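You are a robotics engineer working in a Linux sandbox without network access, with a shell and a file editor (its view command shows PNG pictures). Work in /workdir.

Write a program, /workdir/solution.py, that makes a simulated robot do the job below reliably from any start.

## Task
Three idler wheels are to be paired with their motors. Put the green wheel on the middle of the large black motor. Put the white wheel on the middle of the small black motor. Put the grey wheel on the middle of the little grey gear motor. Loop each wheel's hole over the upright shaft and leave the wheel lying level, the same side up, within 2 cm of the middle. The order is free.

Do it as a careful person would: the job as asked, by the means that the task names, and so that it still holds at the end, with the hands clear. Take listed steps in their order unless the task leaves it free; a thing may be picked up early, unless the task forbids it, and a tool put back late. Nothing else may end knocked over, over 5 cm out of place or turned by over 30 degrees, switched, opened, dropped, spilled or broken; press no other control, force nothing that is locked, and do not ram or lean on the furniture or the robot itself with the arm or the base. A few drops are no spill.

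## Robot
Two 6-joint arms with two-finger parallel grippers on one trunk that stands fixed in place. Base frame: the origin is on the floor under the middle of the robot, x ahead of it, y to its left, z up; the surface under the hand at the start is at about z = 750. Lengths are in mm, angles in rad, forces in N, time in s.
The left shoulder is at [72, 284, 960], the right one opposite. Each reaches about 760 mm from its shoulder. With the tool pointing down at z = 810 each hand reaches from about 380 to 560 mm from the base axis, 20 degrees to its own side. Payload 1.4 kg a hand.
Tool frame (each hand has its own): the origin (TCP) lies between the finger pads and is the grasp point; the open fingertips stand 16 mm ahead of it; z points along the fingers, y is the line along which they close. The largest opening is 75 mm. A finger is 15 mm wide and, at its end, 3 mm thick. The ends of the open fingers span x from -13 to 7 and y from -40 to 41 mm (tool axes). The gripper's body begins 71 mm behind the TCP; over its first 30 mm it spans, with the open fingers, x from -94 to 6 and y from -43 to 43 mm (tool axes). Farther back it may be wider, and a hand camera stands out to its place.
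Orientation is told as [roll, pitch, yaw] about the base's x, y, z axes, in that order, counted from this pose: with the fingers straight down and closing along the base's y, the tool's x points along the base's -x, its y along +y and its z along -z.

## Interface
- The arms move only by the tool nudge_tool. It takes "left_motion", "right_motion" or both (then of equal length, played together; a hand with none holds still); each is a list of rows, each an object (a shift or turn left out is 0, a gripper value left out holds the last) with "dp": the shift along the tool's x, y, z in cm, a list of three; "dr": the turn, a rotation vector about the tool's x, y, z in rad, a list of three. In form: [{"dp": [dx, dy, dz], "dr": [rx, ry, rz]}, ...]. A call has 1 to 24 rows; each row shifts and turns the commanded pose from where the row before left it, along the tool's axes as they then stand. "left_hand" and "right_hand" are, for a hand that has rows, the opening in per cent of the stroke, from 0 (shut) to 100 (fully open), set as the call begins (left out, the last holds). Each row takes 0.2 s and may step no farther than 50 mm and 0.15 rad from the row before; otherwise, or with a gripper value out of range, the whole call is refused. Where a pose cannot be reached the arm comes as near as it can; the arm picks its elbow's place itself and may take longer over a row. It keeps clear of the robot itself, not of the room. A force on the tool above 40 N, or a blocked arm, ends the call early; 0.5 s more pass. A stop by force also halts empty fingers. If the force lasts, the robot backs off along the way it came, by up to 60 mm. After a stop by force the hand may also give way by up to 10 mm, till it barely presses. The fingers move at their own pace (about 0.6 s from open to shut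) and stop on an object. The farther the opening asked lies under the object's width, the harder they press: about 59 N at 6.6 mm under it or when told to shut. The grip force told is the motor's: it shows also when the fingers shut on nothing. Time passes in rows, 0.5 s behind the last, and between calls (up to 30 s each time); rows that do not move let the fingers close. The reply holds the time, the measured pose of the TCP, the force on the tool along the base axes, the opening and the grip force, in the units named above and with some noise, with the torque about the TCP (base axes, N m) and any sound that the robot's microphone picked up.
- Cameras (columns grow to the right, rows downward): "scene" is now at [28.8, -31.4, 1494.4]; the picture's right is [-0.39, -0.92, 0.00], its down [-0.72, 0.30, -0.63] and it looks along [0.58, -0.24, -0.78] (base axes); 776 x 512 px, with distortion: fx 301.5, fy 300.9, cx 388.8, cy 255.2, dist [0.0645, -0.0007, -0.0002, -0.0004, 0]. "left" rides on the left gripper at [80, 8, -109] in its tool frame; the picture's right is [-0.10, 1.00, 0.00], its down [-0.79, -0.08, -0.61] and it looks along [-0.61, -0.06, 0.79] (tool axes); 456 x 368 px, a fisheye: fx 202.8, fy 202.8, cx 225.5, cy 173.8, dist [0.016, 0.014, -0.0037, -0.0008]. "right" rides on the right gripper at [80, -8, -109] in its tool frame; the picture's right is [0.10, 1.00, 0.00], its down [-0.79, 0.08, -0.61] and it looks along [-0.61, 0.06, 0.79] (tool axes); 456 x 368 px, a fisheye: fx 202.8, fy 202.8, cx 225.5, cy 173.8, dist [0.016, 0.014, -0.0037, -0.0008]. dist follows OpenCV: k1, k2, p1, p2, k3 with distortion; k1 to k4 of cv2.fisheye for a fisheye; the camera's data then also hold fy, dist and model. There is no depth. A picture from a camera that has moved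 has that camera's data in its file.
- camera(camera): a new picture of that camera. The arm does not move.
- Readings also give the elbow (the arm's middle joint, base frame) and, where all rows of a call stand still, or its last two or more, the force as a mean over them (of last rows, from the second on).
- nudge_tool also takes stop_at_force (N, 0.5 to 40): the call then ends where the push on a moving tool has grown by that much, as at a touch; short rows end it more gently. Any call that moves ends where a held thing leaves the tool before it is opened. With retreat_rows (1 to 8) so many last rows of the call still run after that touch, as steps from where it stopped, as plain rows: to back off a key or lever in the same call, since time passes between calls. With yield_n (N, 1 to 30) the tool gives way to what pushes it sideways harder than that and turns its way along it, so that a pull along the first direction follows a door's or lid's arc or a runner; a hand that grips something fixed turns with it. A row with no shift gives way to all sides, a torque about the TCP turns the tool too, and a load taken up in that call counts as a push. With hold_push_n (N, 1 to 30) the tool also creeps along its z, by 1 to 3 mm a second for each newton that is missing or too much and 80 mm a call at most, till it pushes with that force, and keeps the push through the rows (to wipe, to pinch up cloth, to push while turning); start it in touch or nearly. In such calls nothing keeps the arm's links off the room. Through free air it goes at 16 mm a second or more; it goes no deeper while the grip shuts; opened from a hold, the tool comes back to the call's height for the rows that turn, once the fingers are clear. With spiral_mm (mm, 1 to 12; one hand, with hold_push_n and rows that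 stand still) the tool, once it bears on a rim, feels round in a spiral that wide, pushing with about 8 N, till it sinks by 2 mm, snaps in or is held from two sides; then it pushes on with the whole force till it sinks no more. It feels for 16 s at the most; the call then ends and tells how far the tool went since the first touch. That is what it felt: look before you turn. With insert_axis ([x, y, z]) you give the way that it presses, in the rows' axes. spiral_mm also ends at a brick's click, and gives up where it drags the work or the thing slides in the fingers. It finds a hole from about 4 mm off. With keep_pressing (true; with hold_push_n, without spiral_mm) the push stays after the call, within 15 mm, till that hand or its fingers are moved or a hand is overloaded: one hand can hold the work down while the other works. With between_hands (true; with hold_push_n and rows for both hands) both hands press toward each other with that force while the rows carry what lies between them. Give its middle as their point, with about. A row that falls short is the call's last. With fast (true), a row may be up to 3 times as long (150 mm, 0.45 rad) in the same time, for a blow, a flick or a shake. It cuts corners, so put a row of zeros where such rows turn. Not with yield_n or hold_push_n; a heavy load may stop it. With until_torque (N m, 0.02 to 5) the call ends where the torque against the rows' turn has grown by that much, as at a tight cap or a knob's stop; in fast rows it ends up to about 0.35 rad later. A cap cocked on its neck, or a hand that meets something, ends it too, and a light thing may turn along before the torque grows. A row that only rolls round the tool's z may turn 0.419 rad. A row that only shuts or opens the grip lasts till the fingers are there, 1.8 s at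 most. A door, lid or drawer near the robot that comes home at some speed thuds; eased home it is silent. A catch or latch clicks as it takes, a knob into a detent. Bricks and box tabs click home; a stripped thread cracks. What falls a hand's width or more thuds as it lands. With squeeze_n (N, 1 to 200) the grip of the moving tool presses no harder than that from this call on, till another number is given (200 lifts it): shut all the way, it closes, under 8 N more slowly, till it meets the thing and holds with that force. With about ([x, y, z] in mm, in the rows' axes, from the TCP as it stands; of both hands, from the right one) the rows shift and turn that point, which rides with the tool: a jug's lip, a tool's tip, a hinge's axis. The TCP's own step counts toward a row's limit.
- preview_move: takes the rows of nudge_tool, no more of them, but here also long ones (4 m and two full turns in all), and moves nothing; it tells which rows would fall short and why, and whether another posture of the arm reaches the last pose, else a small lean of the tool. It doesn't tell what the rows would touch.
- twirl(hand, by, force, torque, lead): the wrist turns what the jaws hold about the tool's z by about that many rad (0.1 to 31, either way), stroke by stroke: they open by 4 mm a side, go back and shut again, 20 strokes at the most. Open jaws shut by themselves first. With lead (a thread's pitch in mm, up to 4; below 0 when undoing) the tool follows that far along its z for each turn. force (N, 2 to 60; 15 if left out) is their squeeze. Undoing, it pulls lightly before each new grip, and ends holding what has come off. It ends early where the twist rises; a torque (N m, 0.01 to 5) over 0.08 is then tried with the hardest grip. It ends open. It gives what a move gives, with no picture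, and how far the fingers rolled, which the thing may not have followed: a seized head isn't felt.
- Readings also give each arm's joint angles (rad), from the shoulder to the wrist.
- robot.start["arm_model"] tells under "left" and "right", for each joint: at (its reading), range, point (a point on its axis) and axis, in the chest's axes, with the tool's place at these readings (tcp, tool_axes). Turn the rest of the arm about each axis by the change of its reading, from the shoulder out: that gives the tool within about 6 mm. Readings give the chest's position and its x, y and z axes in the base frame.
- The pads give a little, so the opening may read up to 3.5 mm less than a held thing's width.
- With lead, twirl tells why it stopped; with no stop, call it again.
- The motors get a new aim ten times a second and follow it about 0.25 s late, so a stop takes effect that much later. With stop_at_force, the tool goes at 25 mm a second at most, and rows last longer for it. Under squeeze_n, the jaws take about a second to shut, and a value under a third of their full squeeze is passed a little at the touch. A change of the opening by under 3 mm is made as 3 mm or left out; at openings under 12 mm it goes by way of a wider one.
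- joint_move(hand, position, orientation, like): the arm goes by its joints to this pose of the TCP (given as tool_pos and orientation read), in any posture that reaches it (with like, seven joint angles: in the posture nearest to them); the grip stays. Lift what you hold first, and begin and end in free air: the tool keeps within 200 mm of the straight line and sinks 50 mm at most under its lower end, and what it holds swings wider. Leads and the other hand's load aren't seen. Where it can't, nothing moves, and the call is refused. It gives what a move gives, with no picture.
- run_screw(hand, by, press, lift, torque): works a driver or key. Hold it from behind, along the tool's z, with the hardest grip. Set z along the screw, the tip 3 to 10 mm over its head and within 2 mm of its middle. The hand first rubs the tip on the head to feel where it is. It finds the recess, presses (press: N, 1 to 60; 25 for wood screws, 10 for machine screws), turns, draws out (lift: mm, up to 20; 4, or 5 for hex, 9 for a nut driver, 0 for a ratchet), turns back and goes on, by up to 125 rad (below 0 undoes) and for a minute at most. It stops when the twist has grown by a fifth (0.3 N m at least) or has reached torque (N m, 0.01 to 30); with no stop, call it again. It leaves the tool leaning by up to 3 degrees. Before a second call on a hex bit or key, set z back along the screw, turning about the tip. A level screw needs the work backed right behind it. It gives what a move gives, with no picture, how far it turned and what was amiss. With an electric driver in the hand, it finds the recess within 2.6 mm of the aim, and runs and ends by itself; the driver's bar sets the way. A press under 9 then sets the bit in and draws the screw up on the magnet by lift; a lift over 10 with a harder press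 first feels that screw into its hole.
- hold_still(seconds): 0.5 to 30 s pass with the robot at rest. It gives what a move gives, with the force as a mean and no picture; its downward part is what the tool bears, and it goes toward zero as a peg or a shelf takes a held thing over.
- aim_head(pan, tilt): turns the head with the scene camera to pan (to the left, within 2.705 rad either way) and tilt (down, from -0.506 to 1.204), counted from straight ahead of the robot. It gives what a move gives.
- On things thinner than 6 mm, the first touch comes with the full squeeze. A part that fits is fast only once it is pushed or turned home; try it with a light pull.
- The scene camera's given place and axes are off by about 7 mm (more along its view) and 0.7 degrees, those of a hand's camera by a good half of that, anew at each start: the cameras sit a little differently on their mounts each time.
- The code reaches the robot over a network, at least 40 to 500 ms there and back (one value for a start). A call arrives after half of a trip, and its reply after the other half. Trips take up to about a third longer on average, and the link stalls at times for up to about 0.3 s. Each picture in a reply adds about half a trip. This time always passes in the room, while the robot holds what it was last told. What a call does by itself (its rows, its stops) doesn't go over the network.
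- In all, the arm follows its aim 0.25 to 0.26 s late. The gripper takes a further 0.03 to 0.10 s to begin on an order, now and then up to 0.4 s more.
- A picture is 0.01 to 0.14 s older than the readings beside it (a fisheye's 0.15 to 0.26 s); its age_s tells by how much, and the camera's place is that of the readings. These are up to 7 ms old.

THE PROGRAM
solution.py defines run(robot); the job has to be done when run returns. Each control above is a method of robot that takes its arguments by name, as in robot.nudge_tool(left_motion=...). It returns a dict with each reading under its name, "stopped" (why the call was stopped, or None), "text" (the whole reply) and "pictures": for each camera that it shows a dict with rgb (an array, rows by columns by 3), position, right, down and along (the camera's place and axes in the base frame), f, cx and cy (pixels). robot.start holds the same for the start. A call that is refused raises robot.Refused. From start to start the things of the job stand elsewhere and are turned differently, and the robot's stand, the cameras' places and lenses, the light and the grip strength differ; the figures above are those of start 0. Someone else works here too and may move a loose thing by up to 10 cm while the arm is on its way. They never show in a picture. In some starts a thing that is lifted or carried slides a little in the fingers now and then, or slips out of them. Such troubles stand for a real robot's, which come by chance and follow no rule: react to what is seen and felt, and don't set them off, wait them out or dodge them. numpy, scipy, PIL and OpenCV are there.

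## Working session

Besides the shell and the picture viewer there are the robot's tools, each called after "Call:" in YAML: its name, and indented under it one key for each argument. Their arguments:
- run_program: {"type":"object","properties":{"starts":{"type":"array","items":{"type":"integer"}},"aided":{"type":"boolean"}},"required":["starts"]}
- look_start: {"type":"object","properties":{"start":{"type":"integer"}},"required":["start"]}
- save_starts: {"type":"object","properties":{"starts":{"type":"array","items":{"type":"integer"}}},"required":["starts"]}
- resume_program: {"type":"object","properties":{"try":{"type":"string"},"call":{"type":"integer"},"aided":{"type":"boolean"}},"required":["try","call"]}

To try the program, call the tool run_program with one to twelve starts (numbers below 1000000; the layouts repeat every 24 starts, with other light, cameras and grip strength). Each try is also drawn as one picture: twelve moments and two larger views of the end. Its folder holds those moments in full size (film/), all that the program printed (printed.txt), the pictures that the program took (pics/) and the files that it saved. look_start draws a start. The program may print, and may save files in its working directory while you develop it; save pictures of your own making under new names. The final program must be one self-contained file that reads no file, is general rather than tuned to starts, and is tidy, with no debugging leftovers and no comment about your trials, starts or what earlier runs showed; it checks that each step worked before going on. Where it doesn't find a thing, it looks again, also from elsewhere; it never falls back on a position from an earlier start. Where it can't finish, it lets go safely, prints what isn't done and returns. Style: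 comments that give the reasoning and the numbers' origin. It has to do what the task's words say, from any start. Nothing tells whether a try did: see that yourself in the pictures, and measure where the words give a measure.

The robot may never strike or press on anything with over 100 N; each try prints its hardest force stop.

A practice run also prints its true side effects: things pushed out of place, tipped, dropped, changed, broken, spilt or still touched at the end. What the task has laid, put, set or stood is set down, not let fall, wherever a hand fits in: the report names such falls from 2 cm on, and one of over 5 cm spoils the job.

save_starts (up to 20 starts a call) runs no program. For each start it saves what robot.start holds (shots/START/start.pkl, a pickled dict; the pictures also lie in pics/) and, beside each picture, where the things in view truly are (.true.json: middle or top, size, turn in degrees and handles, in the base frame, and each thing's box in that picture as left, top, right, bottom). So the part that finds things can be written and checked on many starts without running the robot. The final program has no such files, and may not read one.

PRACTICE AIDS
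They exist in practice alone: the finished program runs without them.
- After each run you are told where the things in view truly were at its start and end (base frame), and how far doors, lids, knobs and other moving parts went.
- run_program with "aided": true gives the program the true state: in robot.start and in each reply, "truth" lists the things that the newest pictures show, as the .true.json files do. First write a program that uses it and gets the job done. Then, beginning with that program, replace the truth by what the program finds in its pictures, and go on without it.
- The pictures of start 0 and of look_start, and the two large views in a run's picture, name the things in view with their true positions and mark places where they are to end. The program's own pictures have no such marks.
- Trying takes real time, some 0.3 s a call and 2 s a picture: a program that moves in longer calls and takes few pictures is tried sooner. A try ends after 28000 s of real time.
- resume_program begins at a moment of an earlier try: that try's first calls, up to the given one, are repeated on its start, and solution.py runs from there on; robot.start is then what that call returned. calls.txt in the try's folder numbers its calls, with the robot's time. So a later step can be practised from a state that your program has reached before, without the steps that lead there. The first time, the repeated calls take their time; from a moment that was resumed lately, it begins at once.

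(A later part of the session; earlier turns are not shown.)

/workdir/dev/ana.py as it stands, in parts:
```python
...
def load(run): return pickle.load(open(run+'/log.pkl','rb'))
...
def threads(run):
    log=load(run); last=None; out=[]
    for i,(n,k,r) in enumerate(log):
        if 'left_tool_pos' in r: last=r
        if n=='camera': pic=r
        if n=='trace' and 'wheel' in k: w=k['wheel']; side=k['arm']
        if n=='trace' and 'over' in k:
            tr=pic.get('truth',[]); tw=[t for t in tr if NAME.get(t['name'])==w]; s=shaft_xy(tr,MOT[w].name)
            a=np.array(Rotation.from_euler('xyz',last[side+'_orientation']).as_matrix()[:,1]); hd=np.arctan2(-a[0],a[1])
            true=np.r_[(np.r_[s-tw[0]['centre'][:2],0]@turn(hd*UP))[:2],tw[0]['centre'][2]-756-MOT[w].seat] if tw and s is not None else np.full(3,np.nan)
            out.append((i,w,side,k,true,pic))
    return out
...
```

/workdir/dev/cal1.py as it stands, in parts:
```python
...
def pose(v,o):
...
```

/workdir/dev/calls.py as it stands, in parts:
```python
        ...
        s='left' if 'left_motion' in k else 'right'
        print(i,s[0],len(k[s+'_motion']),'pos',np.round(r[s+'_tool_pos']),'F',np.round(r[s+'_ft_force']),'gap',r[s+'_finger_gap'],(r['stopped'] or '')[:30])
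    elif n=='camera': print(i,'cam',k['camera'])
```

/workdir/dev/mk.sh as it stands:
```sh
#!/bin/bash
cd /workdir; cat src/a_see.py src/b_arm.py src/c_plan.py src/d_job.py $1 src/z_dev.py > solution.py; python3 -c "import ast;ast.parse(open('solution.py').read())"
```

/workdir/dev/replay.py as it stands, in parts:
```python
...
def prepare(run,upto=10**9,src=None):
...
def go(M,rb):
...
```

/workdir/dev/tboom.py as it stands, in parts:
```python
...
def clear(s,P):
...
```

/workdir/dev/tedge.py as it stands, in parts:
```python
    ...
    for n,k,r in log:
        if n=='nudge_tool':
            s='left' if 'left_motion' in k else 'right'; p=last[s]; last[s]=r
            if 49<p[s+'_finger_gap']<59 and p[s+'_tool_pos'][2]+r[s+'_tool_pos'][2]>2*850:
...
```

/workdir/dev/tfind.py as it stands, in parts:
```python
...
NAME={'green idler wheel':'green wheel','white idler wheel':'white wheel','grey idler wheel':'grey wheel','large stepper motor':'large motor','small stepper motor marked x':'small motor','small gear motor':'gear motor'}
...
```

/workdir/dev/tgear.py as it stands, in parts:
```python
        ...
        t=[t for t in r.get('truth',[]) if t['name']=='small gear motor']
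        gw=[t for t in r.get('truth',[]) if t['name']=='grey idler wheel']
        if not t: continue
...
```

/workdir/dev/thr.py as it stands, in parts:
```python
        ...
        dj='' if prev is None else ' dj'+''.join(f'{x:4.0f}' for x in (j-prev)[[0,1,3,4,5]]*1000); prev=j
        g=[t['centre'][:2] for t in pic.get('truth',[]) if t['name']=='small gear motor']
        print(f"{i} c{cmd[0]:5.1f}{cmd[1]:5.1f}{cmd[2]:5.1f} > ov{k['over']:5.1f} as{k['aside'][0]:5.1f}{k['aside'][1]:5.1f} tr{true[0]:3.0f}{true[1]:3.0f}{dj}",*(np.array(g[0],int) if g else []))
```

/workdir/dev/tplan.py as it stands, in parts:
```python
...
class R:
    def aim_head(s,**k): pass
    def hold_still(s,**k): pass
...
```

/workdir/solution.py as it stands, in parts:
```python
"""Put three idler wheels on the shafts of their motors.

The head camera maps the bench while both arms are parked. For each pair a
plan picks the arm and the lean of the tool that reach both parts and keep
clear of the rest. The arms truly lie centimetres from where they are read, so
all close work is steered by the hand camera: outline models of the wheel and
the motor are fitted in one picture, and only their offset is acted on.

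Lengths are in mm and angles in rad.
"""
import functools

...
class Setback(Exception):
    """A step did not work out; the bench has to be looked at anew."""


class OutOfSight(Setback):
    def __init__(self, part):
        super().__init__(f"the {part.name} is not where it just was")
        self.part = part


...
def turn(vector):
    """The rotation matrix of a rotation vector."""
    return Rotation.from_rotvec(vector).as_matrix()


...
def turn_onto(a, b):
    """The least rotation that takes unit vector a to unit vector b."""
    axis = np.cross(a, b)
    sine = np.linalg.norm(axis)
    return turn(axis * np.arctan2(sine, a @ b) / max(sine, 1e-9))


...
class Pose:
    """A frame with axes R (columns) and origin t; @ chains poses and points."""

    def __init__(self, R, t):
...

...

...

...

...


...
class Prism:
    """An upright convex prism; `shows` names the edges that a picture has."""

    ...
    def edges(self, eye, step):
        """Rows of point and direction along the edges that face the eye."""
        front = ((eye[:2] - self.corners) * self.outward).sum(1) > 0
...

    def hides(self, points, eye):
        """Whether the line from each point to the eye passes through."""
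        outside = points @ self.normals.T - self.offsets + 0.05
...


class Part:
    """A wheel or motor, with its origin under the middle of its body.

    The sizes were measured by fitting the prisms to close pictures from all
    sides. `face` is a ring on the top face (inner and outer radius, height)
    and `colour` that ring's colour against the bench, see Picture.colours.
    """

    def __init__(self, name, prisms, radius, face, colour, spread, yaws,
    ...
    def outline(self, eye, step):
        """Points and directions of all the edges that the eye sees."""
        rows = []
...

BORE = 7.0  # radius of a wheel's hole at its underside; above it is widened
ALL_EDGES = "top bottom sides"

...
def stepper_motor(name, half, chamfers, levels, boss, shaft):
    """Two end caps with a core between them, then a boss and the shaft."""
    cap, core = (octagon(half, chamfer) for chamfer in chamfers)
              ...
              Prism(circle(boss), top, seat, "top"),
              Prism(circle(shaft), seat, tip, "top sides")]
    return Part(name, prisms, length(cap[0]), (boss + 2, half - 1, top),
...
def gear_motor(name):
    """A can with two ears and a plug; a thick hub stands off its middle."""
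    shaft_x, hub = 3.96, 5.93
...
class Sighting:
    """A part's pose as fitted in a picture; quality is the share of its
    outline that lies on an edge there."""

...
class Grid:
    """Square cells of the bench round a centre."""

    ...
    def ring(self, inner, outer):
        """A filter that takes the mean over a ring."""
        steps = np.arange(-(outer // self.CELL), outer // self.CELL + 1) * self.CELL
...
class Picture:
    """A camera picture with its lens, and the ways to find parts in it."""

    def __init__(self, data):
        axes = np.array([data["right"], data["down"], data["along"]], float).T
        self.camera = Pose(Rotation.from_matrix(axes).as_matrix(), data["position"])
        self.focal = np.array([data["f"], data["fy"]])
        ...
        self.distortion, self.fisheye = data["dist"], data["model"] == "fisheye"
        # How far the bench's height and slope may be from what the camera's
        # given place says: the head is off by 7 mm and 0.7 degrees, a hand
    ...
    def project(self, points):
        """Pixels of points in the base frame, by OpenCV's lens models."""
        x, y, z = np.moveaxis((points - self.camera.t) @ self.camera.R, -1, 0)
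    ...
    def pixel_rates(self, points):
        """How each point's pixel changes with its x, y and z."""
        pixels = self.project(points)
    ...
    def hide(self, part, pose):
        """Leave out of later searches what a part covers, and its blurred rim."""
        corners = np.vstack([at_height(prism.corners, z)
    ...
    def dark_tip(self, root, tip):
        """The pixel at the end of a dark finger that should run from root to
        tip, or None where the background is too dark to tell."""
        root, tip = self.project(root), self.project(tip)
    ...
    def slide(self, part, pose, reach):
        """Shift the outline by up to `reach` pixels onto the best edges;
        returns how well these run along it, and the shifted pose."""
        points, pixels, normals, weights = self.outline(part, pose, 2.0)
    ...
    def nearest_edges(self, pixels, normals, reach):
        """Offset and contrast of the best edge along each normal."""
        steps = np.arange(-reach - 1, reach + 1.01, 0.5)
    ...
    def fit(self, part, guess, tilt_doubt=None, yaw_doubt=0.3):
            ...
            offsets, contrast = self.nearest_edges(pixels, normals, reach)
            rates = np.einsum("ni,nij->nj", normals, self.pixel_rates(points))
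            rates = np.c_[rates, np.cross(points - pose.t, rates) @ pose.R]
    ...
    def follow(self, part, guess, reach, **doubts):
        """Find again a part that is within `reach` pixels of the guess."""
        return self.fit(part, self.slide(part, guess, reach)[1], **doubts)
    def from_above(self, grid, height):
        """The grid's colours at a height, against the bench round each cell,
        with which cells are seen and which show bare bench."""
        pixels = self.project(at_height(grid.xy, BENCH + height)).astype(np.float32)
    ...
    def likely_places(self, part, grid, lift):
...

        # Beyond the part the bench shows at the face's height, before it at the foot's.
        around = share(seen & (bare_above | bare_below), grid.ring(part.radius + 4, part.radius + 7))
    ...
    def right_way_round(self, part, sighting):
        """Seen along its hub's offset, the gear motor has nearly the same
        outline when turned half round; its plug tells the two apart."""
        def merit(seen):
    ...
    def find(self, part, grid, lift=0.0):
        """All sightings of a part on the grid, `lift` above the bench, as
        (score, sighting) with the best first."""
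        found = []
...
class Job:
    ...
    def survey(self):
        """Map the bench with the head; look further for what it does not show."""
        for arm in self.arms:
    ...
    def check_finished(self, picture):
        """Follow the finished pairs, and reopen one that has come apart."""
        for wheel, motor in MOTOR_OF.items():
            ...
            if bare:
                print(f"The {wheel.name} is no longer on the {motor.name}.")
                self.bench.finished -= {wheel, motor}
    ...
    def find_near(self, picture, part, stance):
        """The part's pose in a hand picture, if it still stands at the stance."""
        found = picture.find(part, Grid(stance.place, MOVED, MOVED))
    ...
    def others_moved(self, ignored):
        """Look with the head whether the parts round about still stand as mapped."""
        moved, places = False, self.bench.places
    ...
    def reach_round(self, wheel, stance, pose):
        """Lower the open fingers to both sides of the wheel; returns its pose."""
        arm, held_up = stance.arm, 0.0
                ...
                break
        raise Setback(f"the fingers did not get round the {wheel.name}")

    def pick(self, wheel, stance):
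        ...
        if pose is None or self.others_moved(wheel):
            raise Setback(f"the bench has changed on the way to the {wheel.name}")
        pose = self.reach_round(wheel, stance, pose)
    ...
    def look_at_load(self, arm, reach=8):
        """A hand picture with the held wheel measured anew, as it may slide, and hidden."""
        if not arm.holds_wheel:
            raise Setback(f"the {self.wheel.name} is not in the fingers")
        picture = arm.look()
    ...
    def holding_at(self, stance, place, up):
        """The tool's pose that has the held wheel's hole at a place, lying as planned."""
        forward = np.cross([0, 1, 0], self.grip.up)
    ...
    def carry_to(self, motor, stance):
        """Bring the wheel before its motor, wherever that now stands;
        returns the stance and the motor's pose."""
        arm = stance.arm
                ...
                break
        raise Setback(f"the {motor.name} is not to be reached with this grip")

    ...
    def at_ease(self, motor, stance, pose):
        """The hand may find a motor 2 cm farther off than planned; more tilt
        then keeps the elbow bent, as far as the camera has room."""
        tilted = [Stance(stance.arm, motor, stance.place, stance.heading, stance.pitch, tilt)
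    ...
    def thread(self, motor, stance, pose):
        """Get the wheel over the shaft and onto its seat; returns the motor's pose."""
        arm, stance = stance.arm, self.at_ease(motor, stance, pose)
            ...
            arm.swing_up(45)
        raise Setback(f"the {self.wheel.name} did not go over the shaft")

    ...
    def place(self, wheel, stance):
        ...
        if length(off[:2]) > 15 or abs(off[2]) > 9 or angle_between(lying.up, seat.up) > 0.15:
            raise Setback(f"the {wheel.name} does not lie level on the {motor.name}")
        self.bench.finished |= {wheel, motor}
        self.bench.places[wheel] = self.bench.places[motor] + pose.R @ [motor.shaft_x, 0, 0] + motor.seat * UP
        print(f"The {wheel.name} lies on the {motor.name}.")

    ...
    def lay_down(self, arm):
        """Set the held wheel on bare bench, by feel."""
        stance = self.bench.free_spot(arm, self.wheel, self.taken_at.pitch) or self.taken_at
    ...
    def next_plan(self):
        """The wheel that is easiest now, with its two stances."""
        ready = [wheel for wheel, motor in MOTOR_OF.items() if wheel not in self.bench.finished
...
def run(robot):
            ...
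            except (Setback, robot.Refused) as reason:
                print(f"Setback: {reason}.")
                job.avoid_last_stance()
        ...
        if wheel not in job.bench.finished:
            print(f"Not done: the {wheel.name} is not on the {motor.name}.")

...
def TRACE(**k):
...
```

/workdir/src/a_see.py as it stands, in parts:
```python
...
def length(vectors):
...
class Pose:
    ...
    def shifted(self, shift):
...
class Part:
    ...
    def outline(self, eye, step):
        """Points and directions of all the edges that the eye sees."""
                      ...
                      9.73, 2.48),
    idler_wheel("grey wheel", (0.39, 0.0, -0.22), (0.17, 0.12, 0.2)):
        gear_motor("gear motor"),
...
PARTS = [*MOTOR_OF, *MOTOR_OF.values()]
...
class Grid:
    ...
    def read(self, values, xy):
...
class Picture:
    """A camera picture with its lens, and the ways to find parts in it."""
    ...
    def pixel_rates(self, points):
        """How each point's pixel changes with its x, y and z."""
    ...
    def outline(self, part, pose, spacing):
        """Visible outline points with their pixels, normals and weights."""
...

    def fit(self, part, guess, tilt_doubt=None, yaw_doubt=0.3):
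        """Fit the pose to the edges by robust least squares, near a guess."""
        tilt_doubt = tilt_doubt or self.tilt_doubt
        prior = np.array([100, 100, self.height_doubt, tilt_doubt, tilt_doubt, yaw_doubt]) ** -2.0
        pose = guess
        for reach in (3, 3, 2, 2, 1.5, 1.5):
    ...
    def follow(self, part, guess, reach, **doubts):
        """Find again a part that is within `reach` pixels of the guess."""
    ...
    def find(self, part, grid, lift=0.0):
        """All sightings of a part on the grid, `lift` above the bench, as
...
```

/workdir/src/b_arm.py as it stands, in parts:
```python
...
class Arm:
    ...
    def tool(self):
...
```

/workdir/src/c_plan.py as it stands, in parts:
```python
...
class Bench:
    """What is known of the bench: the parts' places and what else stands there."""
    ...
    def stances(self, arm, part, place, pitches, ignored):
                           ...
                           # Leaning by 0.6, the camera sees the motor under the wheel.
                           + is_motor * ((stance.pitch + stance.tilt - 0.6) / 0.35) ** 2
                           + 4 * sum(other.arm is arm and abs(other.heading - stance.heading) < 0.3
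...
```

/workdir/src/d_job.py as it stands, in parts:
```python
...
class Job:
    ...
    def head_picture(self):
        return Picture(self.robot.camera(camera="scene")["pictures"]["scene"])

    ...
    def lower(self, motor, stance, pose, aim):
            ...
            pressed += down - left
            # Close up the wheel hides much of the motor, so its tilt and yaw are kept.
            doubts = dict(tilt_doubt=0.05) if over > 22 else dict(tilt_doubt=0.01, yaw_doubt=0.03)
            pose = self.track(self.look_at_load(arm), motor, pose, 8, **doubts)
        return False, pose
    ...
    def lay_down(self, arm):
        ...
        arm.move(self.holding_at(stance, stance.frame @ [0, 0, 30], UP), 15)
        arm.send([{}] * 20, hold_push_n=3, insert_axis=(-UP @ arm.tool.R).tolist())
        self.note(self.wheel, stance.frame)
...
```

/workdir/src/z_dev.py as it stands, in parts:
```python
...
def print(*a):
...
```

View /workdir/dev/m1.png

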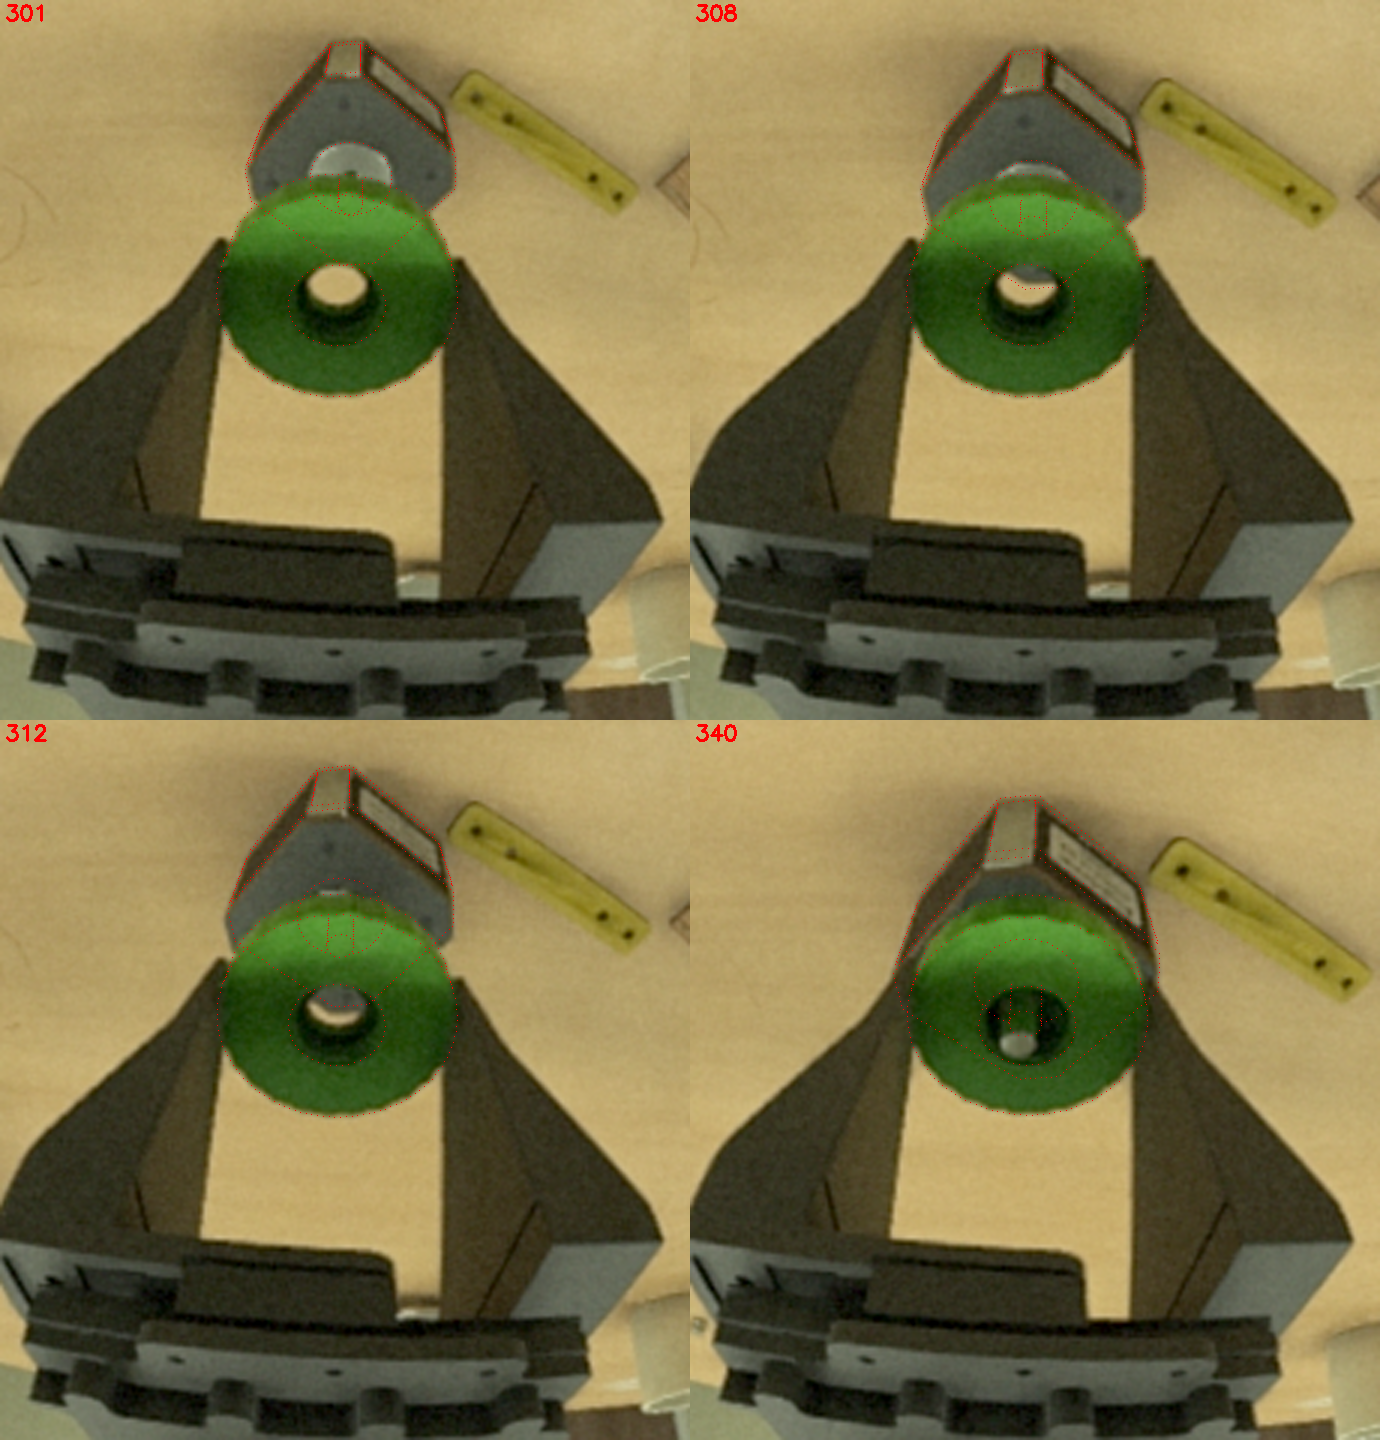

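```bash
cd /workdir && cat > dev/tvar.py <<'E'
import sys; sys.path.insert(0,'dev')
from replay import *
import io,contextlib
def slide(M,s,part,pose,reach,pen):
    points,pixels,normals,weights=s.outline(part,pose,2.0)
    if len(points)<10: return pose
    shifts=np.mgrid[-reach:reach+1,-reach:reach+1].reshape(2,-1).T
    u,v=np.moveaxis(np.round(pixels).astype(int)+shifts[:,None],-1,0); rows,columns=s.hidden.shape
    sl=s.slopes[v.clip(0,rows-1),u.clip(0,columns-1)]
    across=(sl*np.c_[normals[:,0]**2,normals.prod(1),normals[:,1]**2]).sum(-1); total=sl[...,0]+sl[...,2]
    sc=(2*across-total)/(total+0.04**2)@weights/weights.sum()-pen*M.length(shifts)
    return pose.shifted(np.linalg.pinv(s.pixel_rates(points.mean(0)))@shifts[sc.argmax()])
def variants(M,pic,part,pose,reach,k,v):
    if v==0: return pic.follow(part,pose,reach,**k)
    if v==1: return pic.fit(part,slide(M,pic,part,pose,reach,0.02),**k)
    if v==2:
        a=pic.fit(part,pose,**k); b=pic.follow(part,pose,reach,**k)
        return a if a.quality>b.quality-0.06 else b
    if v==3:
        h=pic.height_doubt; pic.height_doubt=1.0 if reach==8 else h
        r=pic.fit(part,slide(M,pic,part,pose,reach,0.02),**k); pic.height_doubt=h; return r
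NV=4
def one(run):
    M,rb=prepare(run); tr=M.Job.track; st={'last':None}; out=[]
    def track(s,pic,part,pose,reach,**k):
        if part in M.MOTOR_OF: return tr(s,pic,part,pose,reach,**k)
        if pose is not st['last']: st['c']=[pose]*NV; out.append([])
        seen=[variants(M,pic,part,p,reach,k,v) for v,p in enumerate(st['c'])]; st['c']=[x.pose for x in seen]
        arm=[x for x in s.arms if x.side==rb.log[rb.i][1]['camera']][0]
        T={t['name']:t for t in rb.log[rb.i][2].get('truth',[])}
        w=[t for n,t in T.items() if n.startswith(s.wheel.name.split()[0]+' idler')]
        if w:
            tl=w[0]['centre'][2]-756-part.seat; W=(arm.tool@s.grip).t
            out[-1].append((part.name,tl,[((W-p@[part.shaft_x,0,part.seat])@p.up-tl) for p in st['c']],[x.quality for x in seen]))
        st['last']=tr(s,pic,part,pose,reach,**k); return st['last']
    M.Job.track=track
    with contextlib.redirect_stdout(io.StringIO()):
        try: go(M,rb)
        except Exception as e: print(e,file=sys.stderr)
    return run,out
if __name__=='__main__':
    from multiprocessing import Pool
    A=[]
    for run,out in Pool(2).imap(one,sys.argv[1:]):
        for seq in out:
            e=np.array([x[2] for x in seq if x[1]<30]); q=np.array([x[3] for x in seq])
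            if len(e):
                A.append(e)
                if np.abs(e).max()>2.8: print(run[5:],seq[0][0],len(e),'max',np.abs(e).max(0),'minq',q.min(0),flush=True)
    A=np.vstack(A); print(len(A),'mean',A.mean(0),'sd',A.std(0))
E
timeout 570 python3 dev/tvar.py runs/01[78]* runs/015_start3[4679] runs/015_start4*
```

```text
017_start107 large motor 7 max [5.03 4.69 5.09 1.72] minq [0.6  0.55 0.59 0.6 ]
018_start99 gear motor 12 max [4.82 4.75 4.93 2.27] minq [0.77 0.77 0.77 0.76]
015_start40 small motor 5 max [5.79 1.3  1.3  1.69] minq [0.59 0.61 0.61 0.59]
015_start46 small motor 8 max [0.78 0.79 0.79 4.21] minq [0.58 0.57 0.58 0.57]
410 mean [0.11 0.14 0.14 0.02] sd [0.99 0.89 0.9  0.65]
```

```bash
cd /workdir && python3 - <<'E'
s=open('dev/tvar.py').read()
a=s.index("    if v==1:"); b=s.index("NV=4")
s=s[:a]+'''    hd,pen={1:(1.0,0.02),2:(2.0,0.02),3:(1.0,0.0)}[v]
    h=pic.height_doubt; pic.height_doubt=hd if reach==8 else h
    r=pic.fit(part,slide(M,pic,part,pose,reach,pen*(reach==8)),**k); pic.height_doubt=h; return r
'''+s[b:]
open('dev/tvar.py','w').write(s)
E
timeout 570 python3 dev/tvar.py runs/01[478]* runs/015_start3[4679] runs/015_start4*
```

```text
017_start107 large motor 7 max [5.03 1.72 4.49 1.76] minq [0.6 0.6 0.6 0.6]
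018_start99 gear motor 12 max [4.82 2.32 1.53 3.03] minq [0.77 0.76 0.77 0.74]
015_start40 small motor 5 max [5.79 3.93 6.08 3.08] minq [0.59 0.58 0.59 0.61]
015_start46 small motor 8 max [0.78 4.21 0.89 4.21] minq [0.58 0.58 0.58 0.58]
643 mean [ 0.07 -0.01  0.03  0.02] sd [0.87 0.65 0.78 0.64]
```

```bash
cd /workdir && python3 - <<'E'
p='src/a_see.py'; s=open(p).read()
s=s.replace('''    def fit(self, part, guess, tilt_doubt=None, yaw_doubt=0.3):
        """Fit the pose to the edges by robust least squares, near a guess."""
        tilt_doubt = tilt_doubt or self.tilt_doubt
        prior = np.array([100, 100, self.height_doubt, tilt_doubt, tilt_doubt, yaw_doubt]) ** -2.0
''','''    def fit(self, part, guess, height_doubt=None, tilt_doubt=None, yaw_doubt=0.3):
        """Fit the pose to the edges by robust least squares, near a guess."""
        height_doubt, tilt_doubt = height_doubt or self.height_doubt, tilt_doubt or self.tilt_doubt
        prior = np.array([100, 100, height_doubt, tilt_doubt, tilt_doubt, yaw_doubt]) ** -2.0
''')
open(p,'w').write(s)
p='src/d_job.py'; s=open(p).read()
s=s.replace('''            # Close up the wheel hides much of the motor, so its tilt and yaw are kept.
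''','''            # Close up the wheel hides much of the motor, so earlier pictures have more say.
''')
s=s.replace("motor, pose, 8, **doubts)","motor, pose, 8, height_doubt=1.0, **doubts)")
open(p,'w').write(s)
p='src/c_plan.py'; s=open(p).read()
s=s.replace('''+ is_motor * ((stance.pitch + stance.tilt - 0.6) / 0.35) ** 2''','''+ ((stance.pitch + stance.tilt - 0.6) / (0.35 if is_motor else 1.0)) ** 2''')
open(p,'w').write(s)
E
python3 - <<'E'
import sys; sys.path.insert(0,'/workdir/dev'); import os; os.chdir('/workdir')
from tplan import *
log=pickle.load(open('runs/015_start37/log.pkl','rb'))
S=[(i,r) for i,(n,k,r) in enumerate(log) if n=='camera' and k['camera']=='scene']
b=Bench()
for i,r in S[:4]:
    pic=Picture(r['pictures']['scene'])
    print(i,[(p.name,[(round(s,2),round(x.quality,2),np.round(x.pose.t[:2]).tolist()) for s,x in pic.find(p,b.reach)[:1]]) for p in PARTS if p.name in('grey wheel','gear motor')])
print([(t['name'],t['centre']) for t in S[0][1]['truth'] if t['name'] in('grey idler wheel','small gear motor')])
cv2.imwrite('dev/m1.png',cv2.resize(np.asarray(S[0][1]['pictures']['scene']['rgb'])[90:400,130:700,::-1],None,fx=2,fy=2,interpolation=cv2.INTER_CUBIC))
E
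```

```text
5 [('grey wheel', [(np.float64(0.82), np.float64(0.93), [438.0, 263.0])]), ('gear motor', [(np.float64(0.23), np.float64(0.63), [650.0, 242.0])])]
8 [('grey wheel', [(np.float64(0.89), np.float64(0.97), [437.0, 257.0])]), ('gear motor', [(np.float64(0.29), np.float64(0.69), [649.0, 239.0])])]
15 [('grey wheel', [(np.float64(0.04), np.float64(0.31), [725.0, 53.0])]), ('gear motor', [(np.float64(0.26), np.float64(0.66), [650.0, 238.0])])]
28 [('grey wheel', [(np.float64(0.85), np.float64(0.95), [438.0, 262.0])]), ('gear motor', [(np.float64(0.24), np.float64(0.62), [650.0, 244.0])])]
[('grey idler wheel', [451.0, 258.0, 756.0]), ('small gear motor', [665.0, 238.0, 763.0])]
```

View /workdir/dev/m1.png

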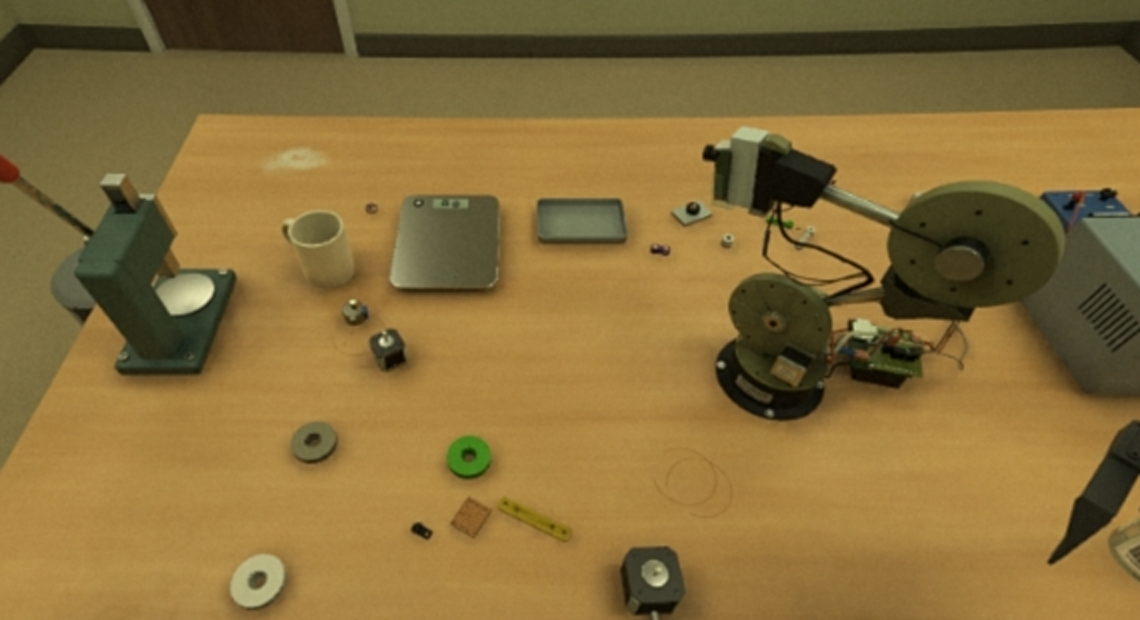

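```bash
cd /workdir && cat > dev/tscore.py <<'E'
import sys; sys.path.insert(0,'dev')
from tplan import *
def one(run):
    log=pickle.load(open(run+'/log.pkl','rb'))
    S=[r for n,k,r in log if n=='camera' and k['camera']=='scene']
    if not S or 'truth' not in S[0]: return run,[]
    r=S[0]; pic=Picture(r['pictures']['scene']); b=Bench(); out=[]
    T={NAME.get(t['name']):np.array(t['centre'][:2]) for t in r['truth'] if 'centre' in t}
    for p in PARTS:
        f=pic.find(p,b.reach)
        if p.name not in T: continue
        tr=[s for s,x in f if length(x.pose.t[:2]-T[p.name])<35]
        fa=[s for s,x in f if all(length(x.pose.t[:2]-T[q.name])>35 for q in PARTS if q.name in T)]
        out.append((p.name,max(tr,default=0),max(fa,default=0)))
    return run,out
if __name__=='__main__':
    from multiprocessing import Pool
    D={}
    for run,out in Pool(2).imap(one,sys.argv[1:]):
        for n,t,f in out: D.setdefault(n,[]).append((t,f,run[5:]))
    for n,v in D.items(): print(n,len(v),'true low',[(round(float(t),2),r[-3:]) for t,f,r in sorted(v)[:6]],'false high',np.round(sorted([x[1] for x in v])[-4:],2))
E
python3 dev/tscore.py runs/01[24578]*
```

```text
green wheel 32 true low [(0.8, 't32'), (0.8, 't99'), (0.82, 't46'), (0.83, 't38'), (0.84, '114'), (0.84, 't30')] false high [0.02 0.02 0.02 0.02]
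white wheel 32 true low [(0.62, '107'), (0.68, 't37'), (0.71, 't38'), (0.73, 't36'), (0.74, '114'), (0.74, 't46')] false high [0.08 0.08 0.08 0.12]
grey wheel 32 true low [(0.5, '107'), (0.64, 't35'), (0.68, 't42'), (0.69, 't51'), (0.75, 'rt3'), (0.76, '114')] false high [0.11 0.15 0.15 0.19]
large motor 32 true low [(0.41, 't33'), (0.45, 't51'), (0.48, 'rt3'), (0.49, 't38'), (0.49, 't99'), (0.5, 't30')] false high [0.09 0.1  0.12 0.14]
small motor 32 true low [(0.34, '114'), (0.41, 't32'), (0.41, 't39'), (0.44, '107'), (0.44, 't37'), (0.45, 'rt0')] false high [0.08 0.09 0.09 0.1 ]
gear motor 32 true low [(0.23, 't37'), (0.33, 'rt7'), (0.33, 't43'), (0.38, '114'), (0.4, 't28'), (0.4, 'rt0')] false high [0.15 0.16 0.17 0.25]
```

```bash
cd /workdir && python3 - <<'E'
import sys; sys.path.insert(0,'dev')
from ana import *
import glob
for run in sorted(glob.glob('runs/018*')):
    log=load(run)
    for i,(n,k,r) in enumerate(log):
        if n=='nudge_tool' and 'hold_push_n' in k:
            s='left' if 'left_motion' in k else 'right'
            print(run[5:],i,[(np.round(log[j][2][s+'_tool_pos']).tolist(),np.round(log[j][2][s+'_ft_force']).tolist()) for j in (i-1,i,i+1)],r['text'][:160].replace('\n',' '))
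E
```

```text
018_start115 220 [([461.0, -4.0, 799.0], [6.0, -2.0, -1.0]), ([465.0, -8.0, 772.0], [-2.0, 2.0, 5.0]), ([465.0, -8.0, 773.0], [1.0, -1.0, -1.0])] clock: 208.6 left_tool_pos: [464.7, -8.4, 771.6] left_orientation: [0.023, -0.573, -1.67] left_ft_force: [-1.8, 1.6, 5.4] left_mean force: [-0.86, 1.11, 3.85] l
018_start96 235 [([424.0, -16.0, 798.0], [-2.0, -1.0, 3.0]), ([434.0, -8.0, 768.0], [-3.0, -3.0, 5.0]), ([437.0, -8.0, 769.0], [-1.0, -2.0, 5.0])] clock: 205.4 left_tool_pos: [199.2, 472.5, 981.7] left_orientation: [-0.012, -0.003, 0.899] left_ft_force: [1.7, 0.7, 0.1] left_mean force: [0.33, -0.2, 0.05] l
018_start99 52 [([311.0, 259.0, 800.0], [0.0, 0.0, 2.0]), ([311.0, 258.0, 765.0], [-1.0, 1.0, 4.0]), ([311.0, 260.0, 766.0], [-0.0, 0.0, 0.0])] clock: 64.0 left_tool_pos: [310.8, 258.5, 765.2] left_orientation: [0.003, -0.004, -0.166] left_ft_force: [-1.2, 0.8, 4.2] left_mean force: [-0.62, 0.89, 3.4] l
018_start99 221 [([511.0, 52.0, 799.0], [-4.0, 2.0, 2.0]), ([524.0, 44.0, 772.0], [-4.0, 3.0, 5.0]), ([525.0, 44.0, 774.0], [-1.0, 0.0, -0.0])] clock: 200.6 left_tool_pos: [524.0, 44.4, 771.7] left_orientation: [-0.002, -0.848, -0.243] left_ft_force: [-3.5, 2.8, 5.3] left_mean force: [-4.57, 2.28, 4.34]
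```

```bash
cd /workdir && cp -r src src_ctx5_before_tidy && cat > src/a_see.py <<'E'
"""Put three idler wheels on the shafts of their motors.

The head camera maps the bench while both arms are parked. For each pair a
plan picks the arm and the lean of the tool that reach both parts and keep
clear of the rest. The arms truly lie centimetres from where they are read, so
all close work is steered by the hand camera: outline models of the wheel and
the motor are fitted in one picture, and only their offset is acted on. After
any setback the hands are freed and the bench is mapped anew.

Lengths are in mm and angles in rad.
"""
import functools

import cv2
import numpy as np
from scipy.ndimage import minimum_filter1d
from scipy.spatial.transform import Rotation

BENCH = 750.0  # height of the bench, as the task gives it
UP = np.array([0.0, 0.0, 1.0])


class Setback(Exception):
    """A step did not work out; the bench has to be looked at anew."""


class OutOfSight(Setback):
    """A part that was being followed from picture to picture is gone."""

    def __init__(self, part):
        super().__init__(f"the {part.name} is not where it just was")
        self.part = part


# ------------------------------------------------------------------ geometry

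def turn(vector):
    """The rotation matrix of a rotation vector."""
    return Rotation.from_rotvec(vector).as_matrix()


def turn_vector(matrix):
    return Rotation.from_matrix(matrix).as_rotvec()


def turn_onto(a, b):
    """The least rotation that takes unit vector a to unit vector b."""
    axis = np.cross(a, b)
    sine = np.linalg.norm(axis)
    return turn(axis * np.arctan2(sine, a @ b) / max(sine, 1e-9))


def angle_between(a, b):
    return np.arccos(np.clip(a @ b, -1, 1))


def length(vectors):
    return np.linalg.norm(vectors, axis=-1)


def apart(a, b):
    """The distance of two places as seen from above."""
    return length(a[..., :2] - b[..., :2])


def at_height(xy, z):
    return np.concatenate([xy[..., :2], np.full(xy.shape[:-1] + (1,), z)], -1)


class Pose:
    """A frame with axes R (columns) and origin t; @ chains poses and points."""

    def __init__(self, R, t=(0, 0, 0)):
        self.R, self.t = np.array(R, float), np.array(t, float)

    def __matmul__(self, other):
        if isinstance(other, Pose):
            return Pose(self.R @ other.R, self @ other.t)
        return np.asarray(other, float) @ self.R.T + self.t

    def inverse(self):
        return Pose(self.R.T, -self.t @ self.R)

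    def shifted(self, shift):
        return Pose(self.R, self.t + shift)

    @property
    def up(self):
        return self.R[:, 2]


# --------------------------------------------------------------------- parts

def circle(radius, x=0.0):
    angles = np.radians(range(0, 360, 5))
    return np.c_[x + radius * np.cos(angles), radius * np.sin(angles)]


def box(x0, x1, half_width):
    return np.array([[x0, -half_width], [x1, -half_width], [x1, half_width], [x0, half_width]])


def octagon(a, chamfer):
    b = a - chamfer
    return np.array([[a, -b], [a, b], [b, a], [-b, a], [-a, b], [-a, -b], [-b, -a], [b, -a]])


class Prism:
    """An upright convex prism; `shows` names the edges that a picture has."""

    def __init__(self, corners, bottom, top, shows, solid=True):
        self.corners, self.bottom, self.top = corners, bottom, top
        self.shows, self.solid, self.round = shows, solid, len(corners) > 8
        sides = np.roll(corners, -1, 0) - corners
        self.girth = np.r_[0, np.cumsum(length(sides))]
        self.along = sides / length(sides)[:, None]
        self.outward = np.c_[self.along[:, 1], -self.along[:, 0]]
        self.normals = np.r_[at_height(self.outward, 0), [UP, -UP]]
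        self.offsets = np.r_[(self.outward * corners).sum(1), top, -bottom]

    def edges(self, eye, step):
        """Rows of point and direction along the edges that face the eye."""
        front = ((eye[:2] - self.corners) * self.outward).sum(1) > 0
        way = np.arange(step / 2, self.girth[-1], step)
        side = np.searchsorted(self.girth, way) - 1
        rim = self.corners[side] + self.along[side] * (way - self.girth[side])[:, None]
        along = at_height(self.along[side], 0)
        rows = [np.zeros((0, 6))]
        if "top" in self.shows:
            rows.append(np.c_[at_height(rim, self.top), along][front[side] | (eye[2] > self.top)])
        if "bottom" in self.shows:
            rows.append(np.c_[at_height(rim, self.bottom), along][front[side]])
        if "sides" in self.shows:
            before = np.roll(front, 1)
            for corner in self.corners[front != before if self.round else front | before]:
                heights = np.arange(self.bottom + step / 2, self.top, step)
                rows.append(np.reshape([[*corner, z, *UP] for z in heights], (-1, 6)))
        return np.vstack(rows)

    def hides(self, points, eye):
        """Whether the line from each point to the eye passes through."""
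        outside = points @ self.normals.T - self.offsets + 0.05
        rate = (eye - points) @ self.normals.T
        cross = -outside / np.where(np.abs(rate) < 1e-9, 1e-9, rate)
        return np.where(rate < 0, cross, 0).max(1) < np.where(rate >= 0, cross, 1).min(1)


class Part:
    """A wheel or motor, with its origin under the middle of its body.

    The sizes are those of the prisms that best fit close pictures of it.
    `face` is a ring on the top face (inner and outer radius, height), `colour`
    that ring's colour against the bench (see Picture.colours) and `spread` how
    that varies with the light. `yaws` are the turns that a search begins with.
    """

    def __init__(self, name, prisms, radius, face, colour, spread, yaws,
                 seat=0.0, shaft=None, plug=None):
        self.name, self.prisms, self.radius, self.face = name, prisms, radius, face
        self.colour, self.spread, self.yaws = np.array(colour), np.array(spread), yaws
        self.height = max(prism.top for prism in prisms)
        self.seat = seat  # height of the face that the wheel comes to lie on
        self.plug = plug  # a point on a blue plug that tells which way round it stands
        if shaft:
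            self.shaft_x, shaft_radius = shaft
            self.play = BORE - shaft_radius

    def outline(self, eye, step):
        """Points and directions of all the edges that the eye sees."""
        rows = []
        for prism in self.prisms:
            edges = prism.edges(eye, step)
            for other in self.prisms:
                if other.solid and other is not prism:
                    edges = edges[~other.hides(edges[:, :3], eye)]
            rows.append(edges)
        return np.hsplit(np.vstack(rows), 2)


BORE = 7.0  # radius of a wheel's hole at its underside; above it is widened
ALL_EDGES = "top bottom sides"


def idler_wheel(name, colour, spread):
    prisms = [Prism(circle(27.94), 0, 11.96, ALL_EDGES),
              Prism(circle(11.19), 11, 11.96, "top", solid=False)]
    return Part(name, prisms, 28, (14, 25, 12), colour, spread, [0.0])


def stepper_motor(name, half, chamfers, levels, boss, shaft):
    """Two end caps with a core between them, then a boss and the shaft."""
    cap, core = (octagon(half, chamfer) for chamfer in chamfers)
    core_bottom, core_top, top, seat, tip = levels
    prisms = [Prism(cap, 0, core_bottom, "bottom"),
              Prism(core, core_bottom, core_top, "bottom sides"),
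              Prism(cap, core_top, top, "top bottom"),
              Prism(circle(boss), top, seat, "top"),
              Prism(circle(shaft), seat, tip, "top sides")]
    return Part(name, prisms, length(cap[0]), (boss + 2, half - 1, top),
                (0.45, -0.03, -0.7), (0.25, 0.14, 0.45), np.radians(range(0, 90, 10)),
                seat, (0.0, shaft))


def gear_motor(name):
    """A can with two ears and a plug; a thick hub stands off its middle."""
    shaft_x, hub = 3.96, 5.93
    prisms = [Prism(circle(15.77), 0.33, 22.08, "bottom sides"),
              Prism(circle(15.53), 22.08, 23.08, "top"),
              Prism(circle(hub, shaft_x), 30, 37.15, "sides"),
              Prism(circle(5.42, shaft_x), 37.15, 38.15, "top"),
              Prism(box(-3.36, 3.36, 22.07), 21.97, 22.77, "top"),
              Prism(box(14.04, 19.98, 7.22), 3.05, 18.56, ALL_EDGES)]
    return Part(name, prisms, 22, (6, 14, 23), (0.42, 0.0, -0.3), (0.2, 0.12, 0.35),
                np.radians(range(0, 360, 15)), 23.08, (shaft_x, hub), (18.0, 0.0, 12.0))


MOTOR_OF = {
    idler_wheel("green wheel", (0.14, 0.77, -0.02), (0.3, 0.25, 0.35)):
        stepper_motor("large motor", half=28.26, chamfers=(8.22, 7.62),
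                      levels=(6.49, 43.56, 48.61, 49.92, 66.45), boss=13.28, shaft=3.77),
    idler_wheel("white wheel", (0.54, -0.04, 0.28), (0.2, 0.12, 0.2)):
        stepper_motor("small motor", half=20.9, chamfers=(6.16, 5.62),
                      levels=(6.67, 32.95, 37.81, 39.16, 59.27), boss=9.73, shaft=2.48),
    idler_wheel("grey wheel", (0.39, 0.0, -0.22), (0.17, 0.12, 0.2)):
        gear_motor("gear motor"),
}
PARTS = [*MOTOR_OF, *MOTOR_OF.values()]


# ------------------------------------------------------------------ pictures

class Sighting:
    """A part's pose as fitted in a picture; quality is the share of its
    outline that lies on an edge there."""

    def __init__(self, pose, quality):
        self.pose, self.quality = pose, quality


class Grid:
    """Square cells of the bench round a centre."""

    CELL = 2.0  # about one pixel of the head camera

    def __init__(self, centre, reach_x, reach_y):
        x = centre[0] + np.arange(-reach_x, reach_x + 1, self.CELL)
        y = centre[1] + np.arange(-reach_y, reach_y + 1, self.CELL)
        self.xy = np.stack(np.meshgrid(x, y, indexing="ij"), -1)

    def read(self, values, places):
        """The values of the cells under some places."""
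        cells = np.round((places[..., :2] - self.xy[0, 0]) / self.CELL).astype(int)
        cells = cells.clip(0, np.array(values.shape) - 1)
        return values[cells[..., 0], cells[..., 1]]

    def ring(self, inner, outer):
        """A filter that takes the mean over a ring."""
        steps = np.arange(-(outer // self.CELL), outer // self.CELL + 1) * self.CELL
        radius = np.hypot(*np.meshgrid(steps, steps))
        inside = ((radius >= inner) & (radius <= outer)).astype(np.float32)
        return inside / inside.sum()


class Picture:
    """A camera picture with its lens, and the ways to find parts in it."""

    def __init__(self, data):
        axes = np.array([data["right"], data["down"], data["along"]], float).T
        self.camera = Pose(Rotation.from_matrix(axes).as_matrix(), data["position"])
        self.focal = np.array([data["f"], data["fy"]])
        self.centre = np.array([data["cx"], data["cy"]])
        self.distortion, self.fisheye = data["dist"], data["model"] == "fisheye"
        # How far the bench's height and slope may be from what the camera's
        # given place says: the head is off by 7 mm and 0.7 degrees, a hand
        # by a centimetre or two and up to 6 degrees.
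        self.height_doubt, self.tilt_doubt = (20.0, 0.07) if self.fisheye else (3.0, 0.015)
        rgb = np.asarray(data["rgb"], np.float32)
        self.hidden = np.zeros(rgb.shape[:2], np.uint8)
        # Blur mixes light, so only in linear light is an edge where it seems.
        self.light = cv2.GaussianBlur((rgb / 255) ** 2.2, (0, 0), 0.5)
        # In logarithms the lamp's colour and strength are mere offsets: blue
        # against red, green against both, and brightness. What is added
        # beforehand keeps the grain of the dark parts down.
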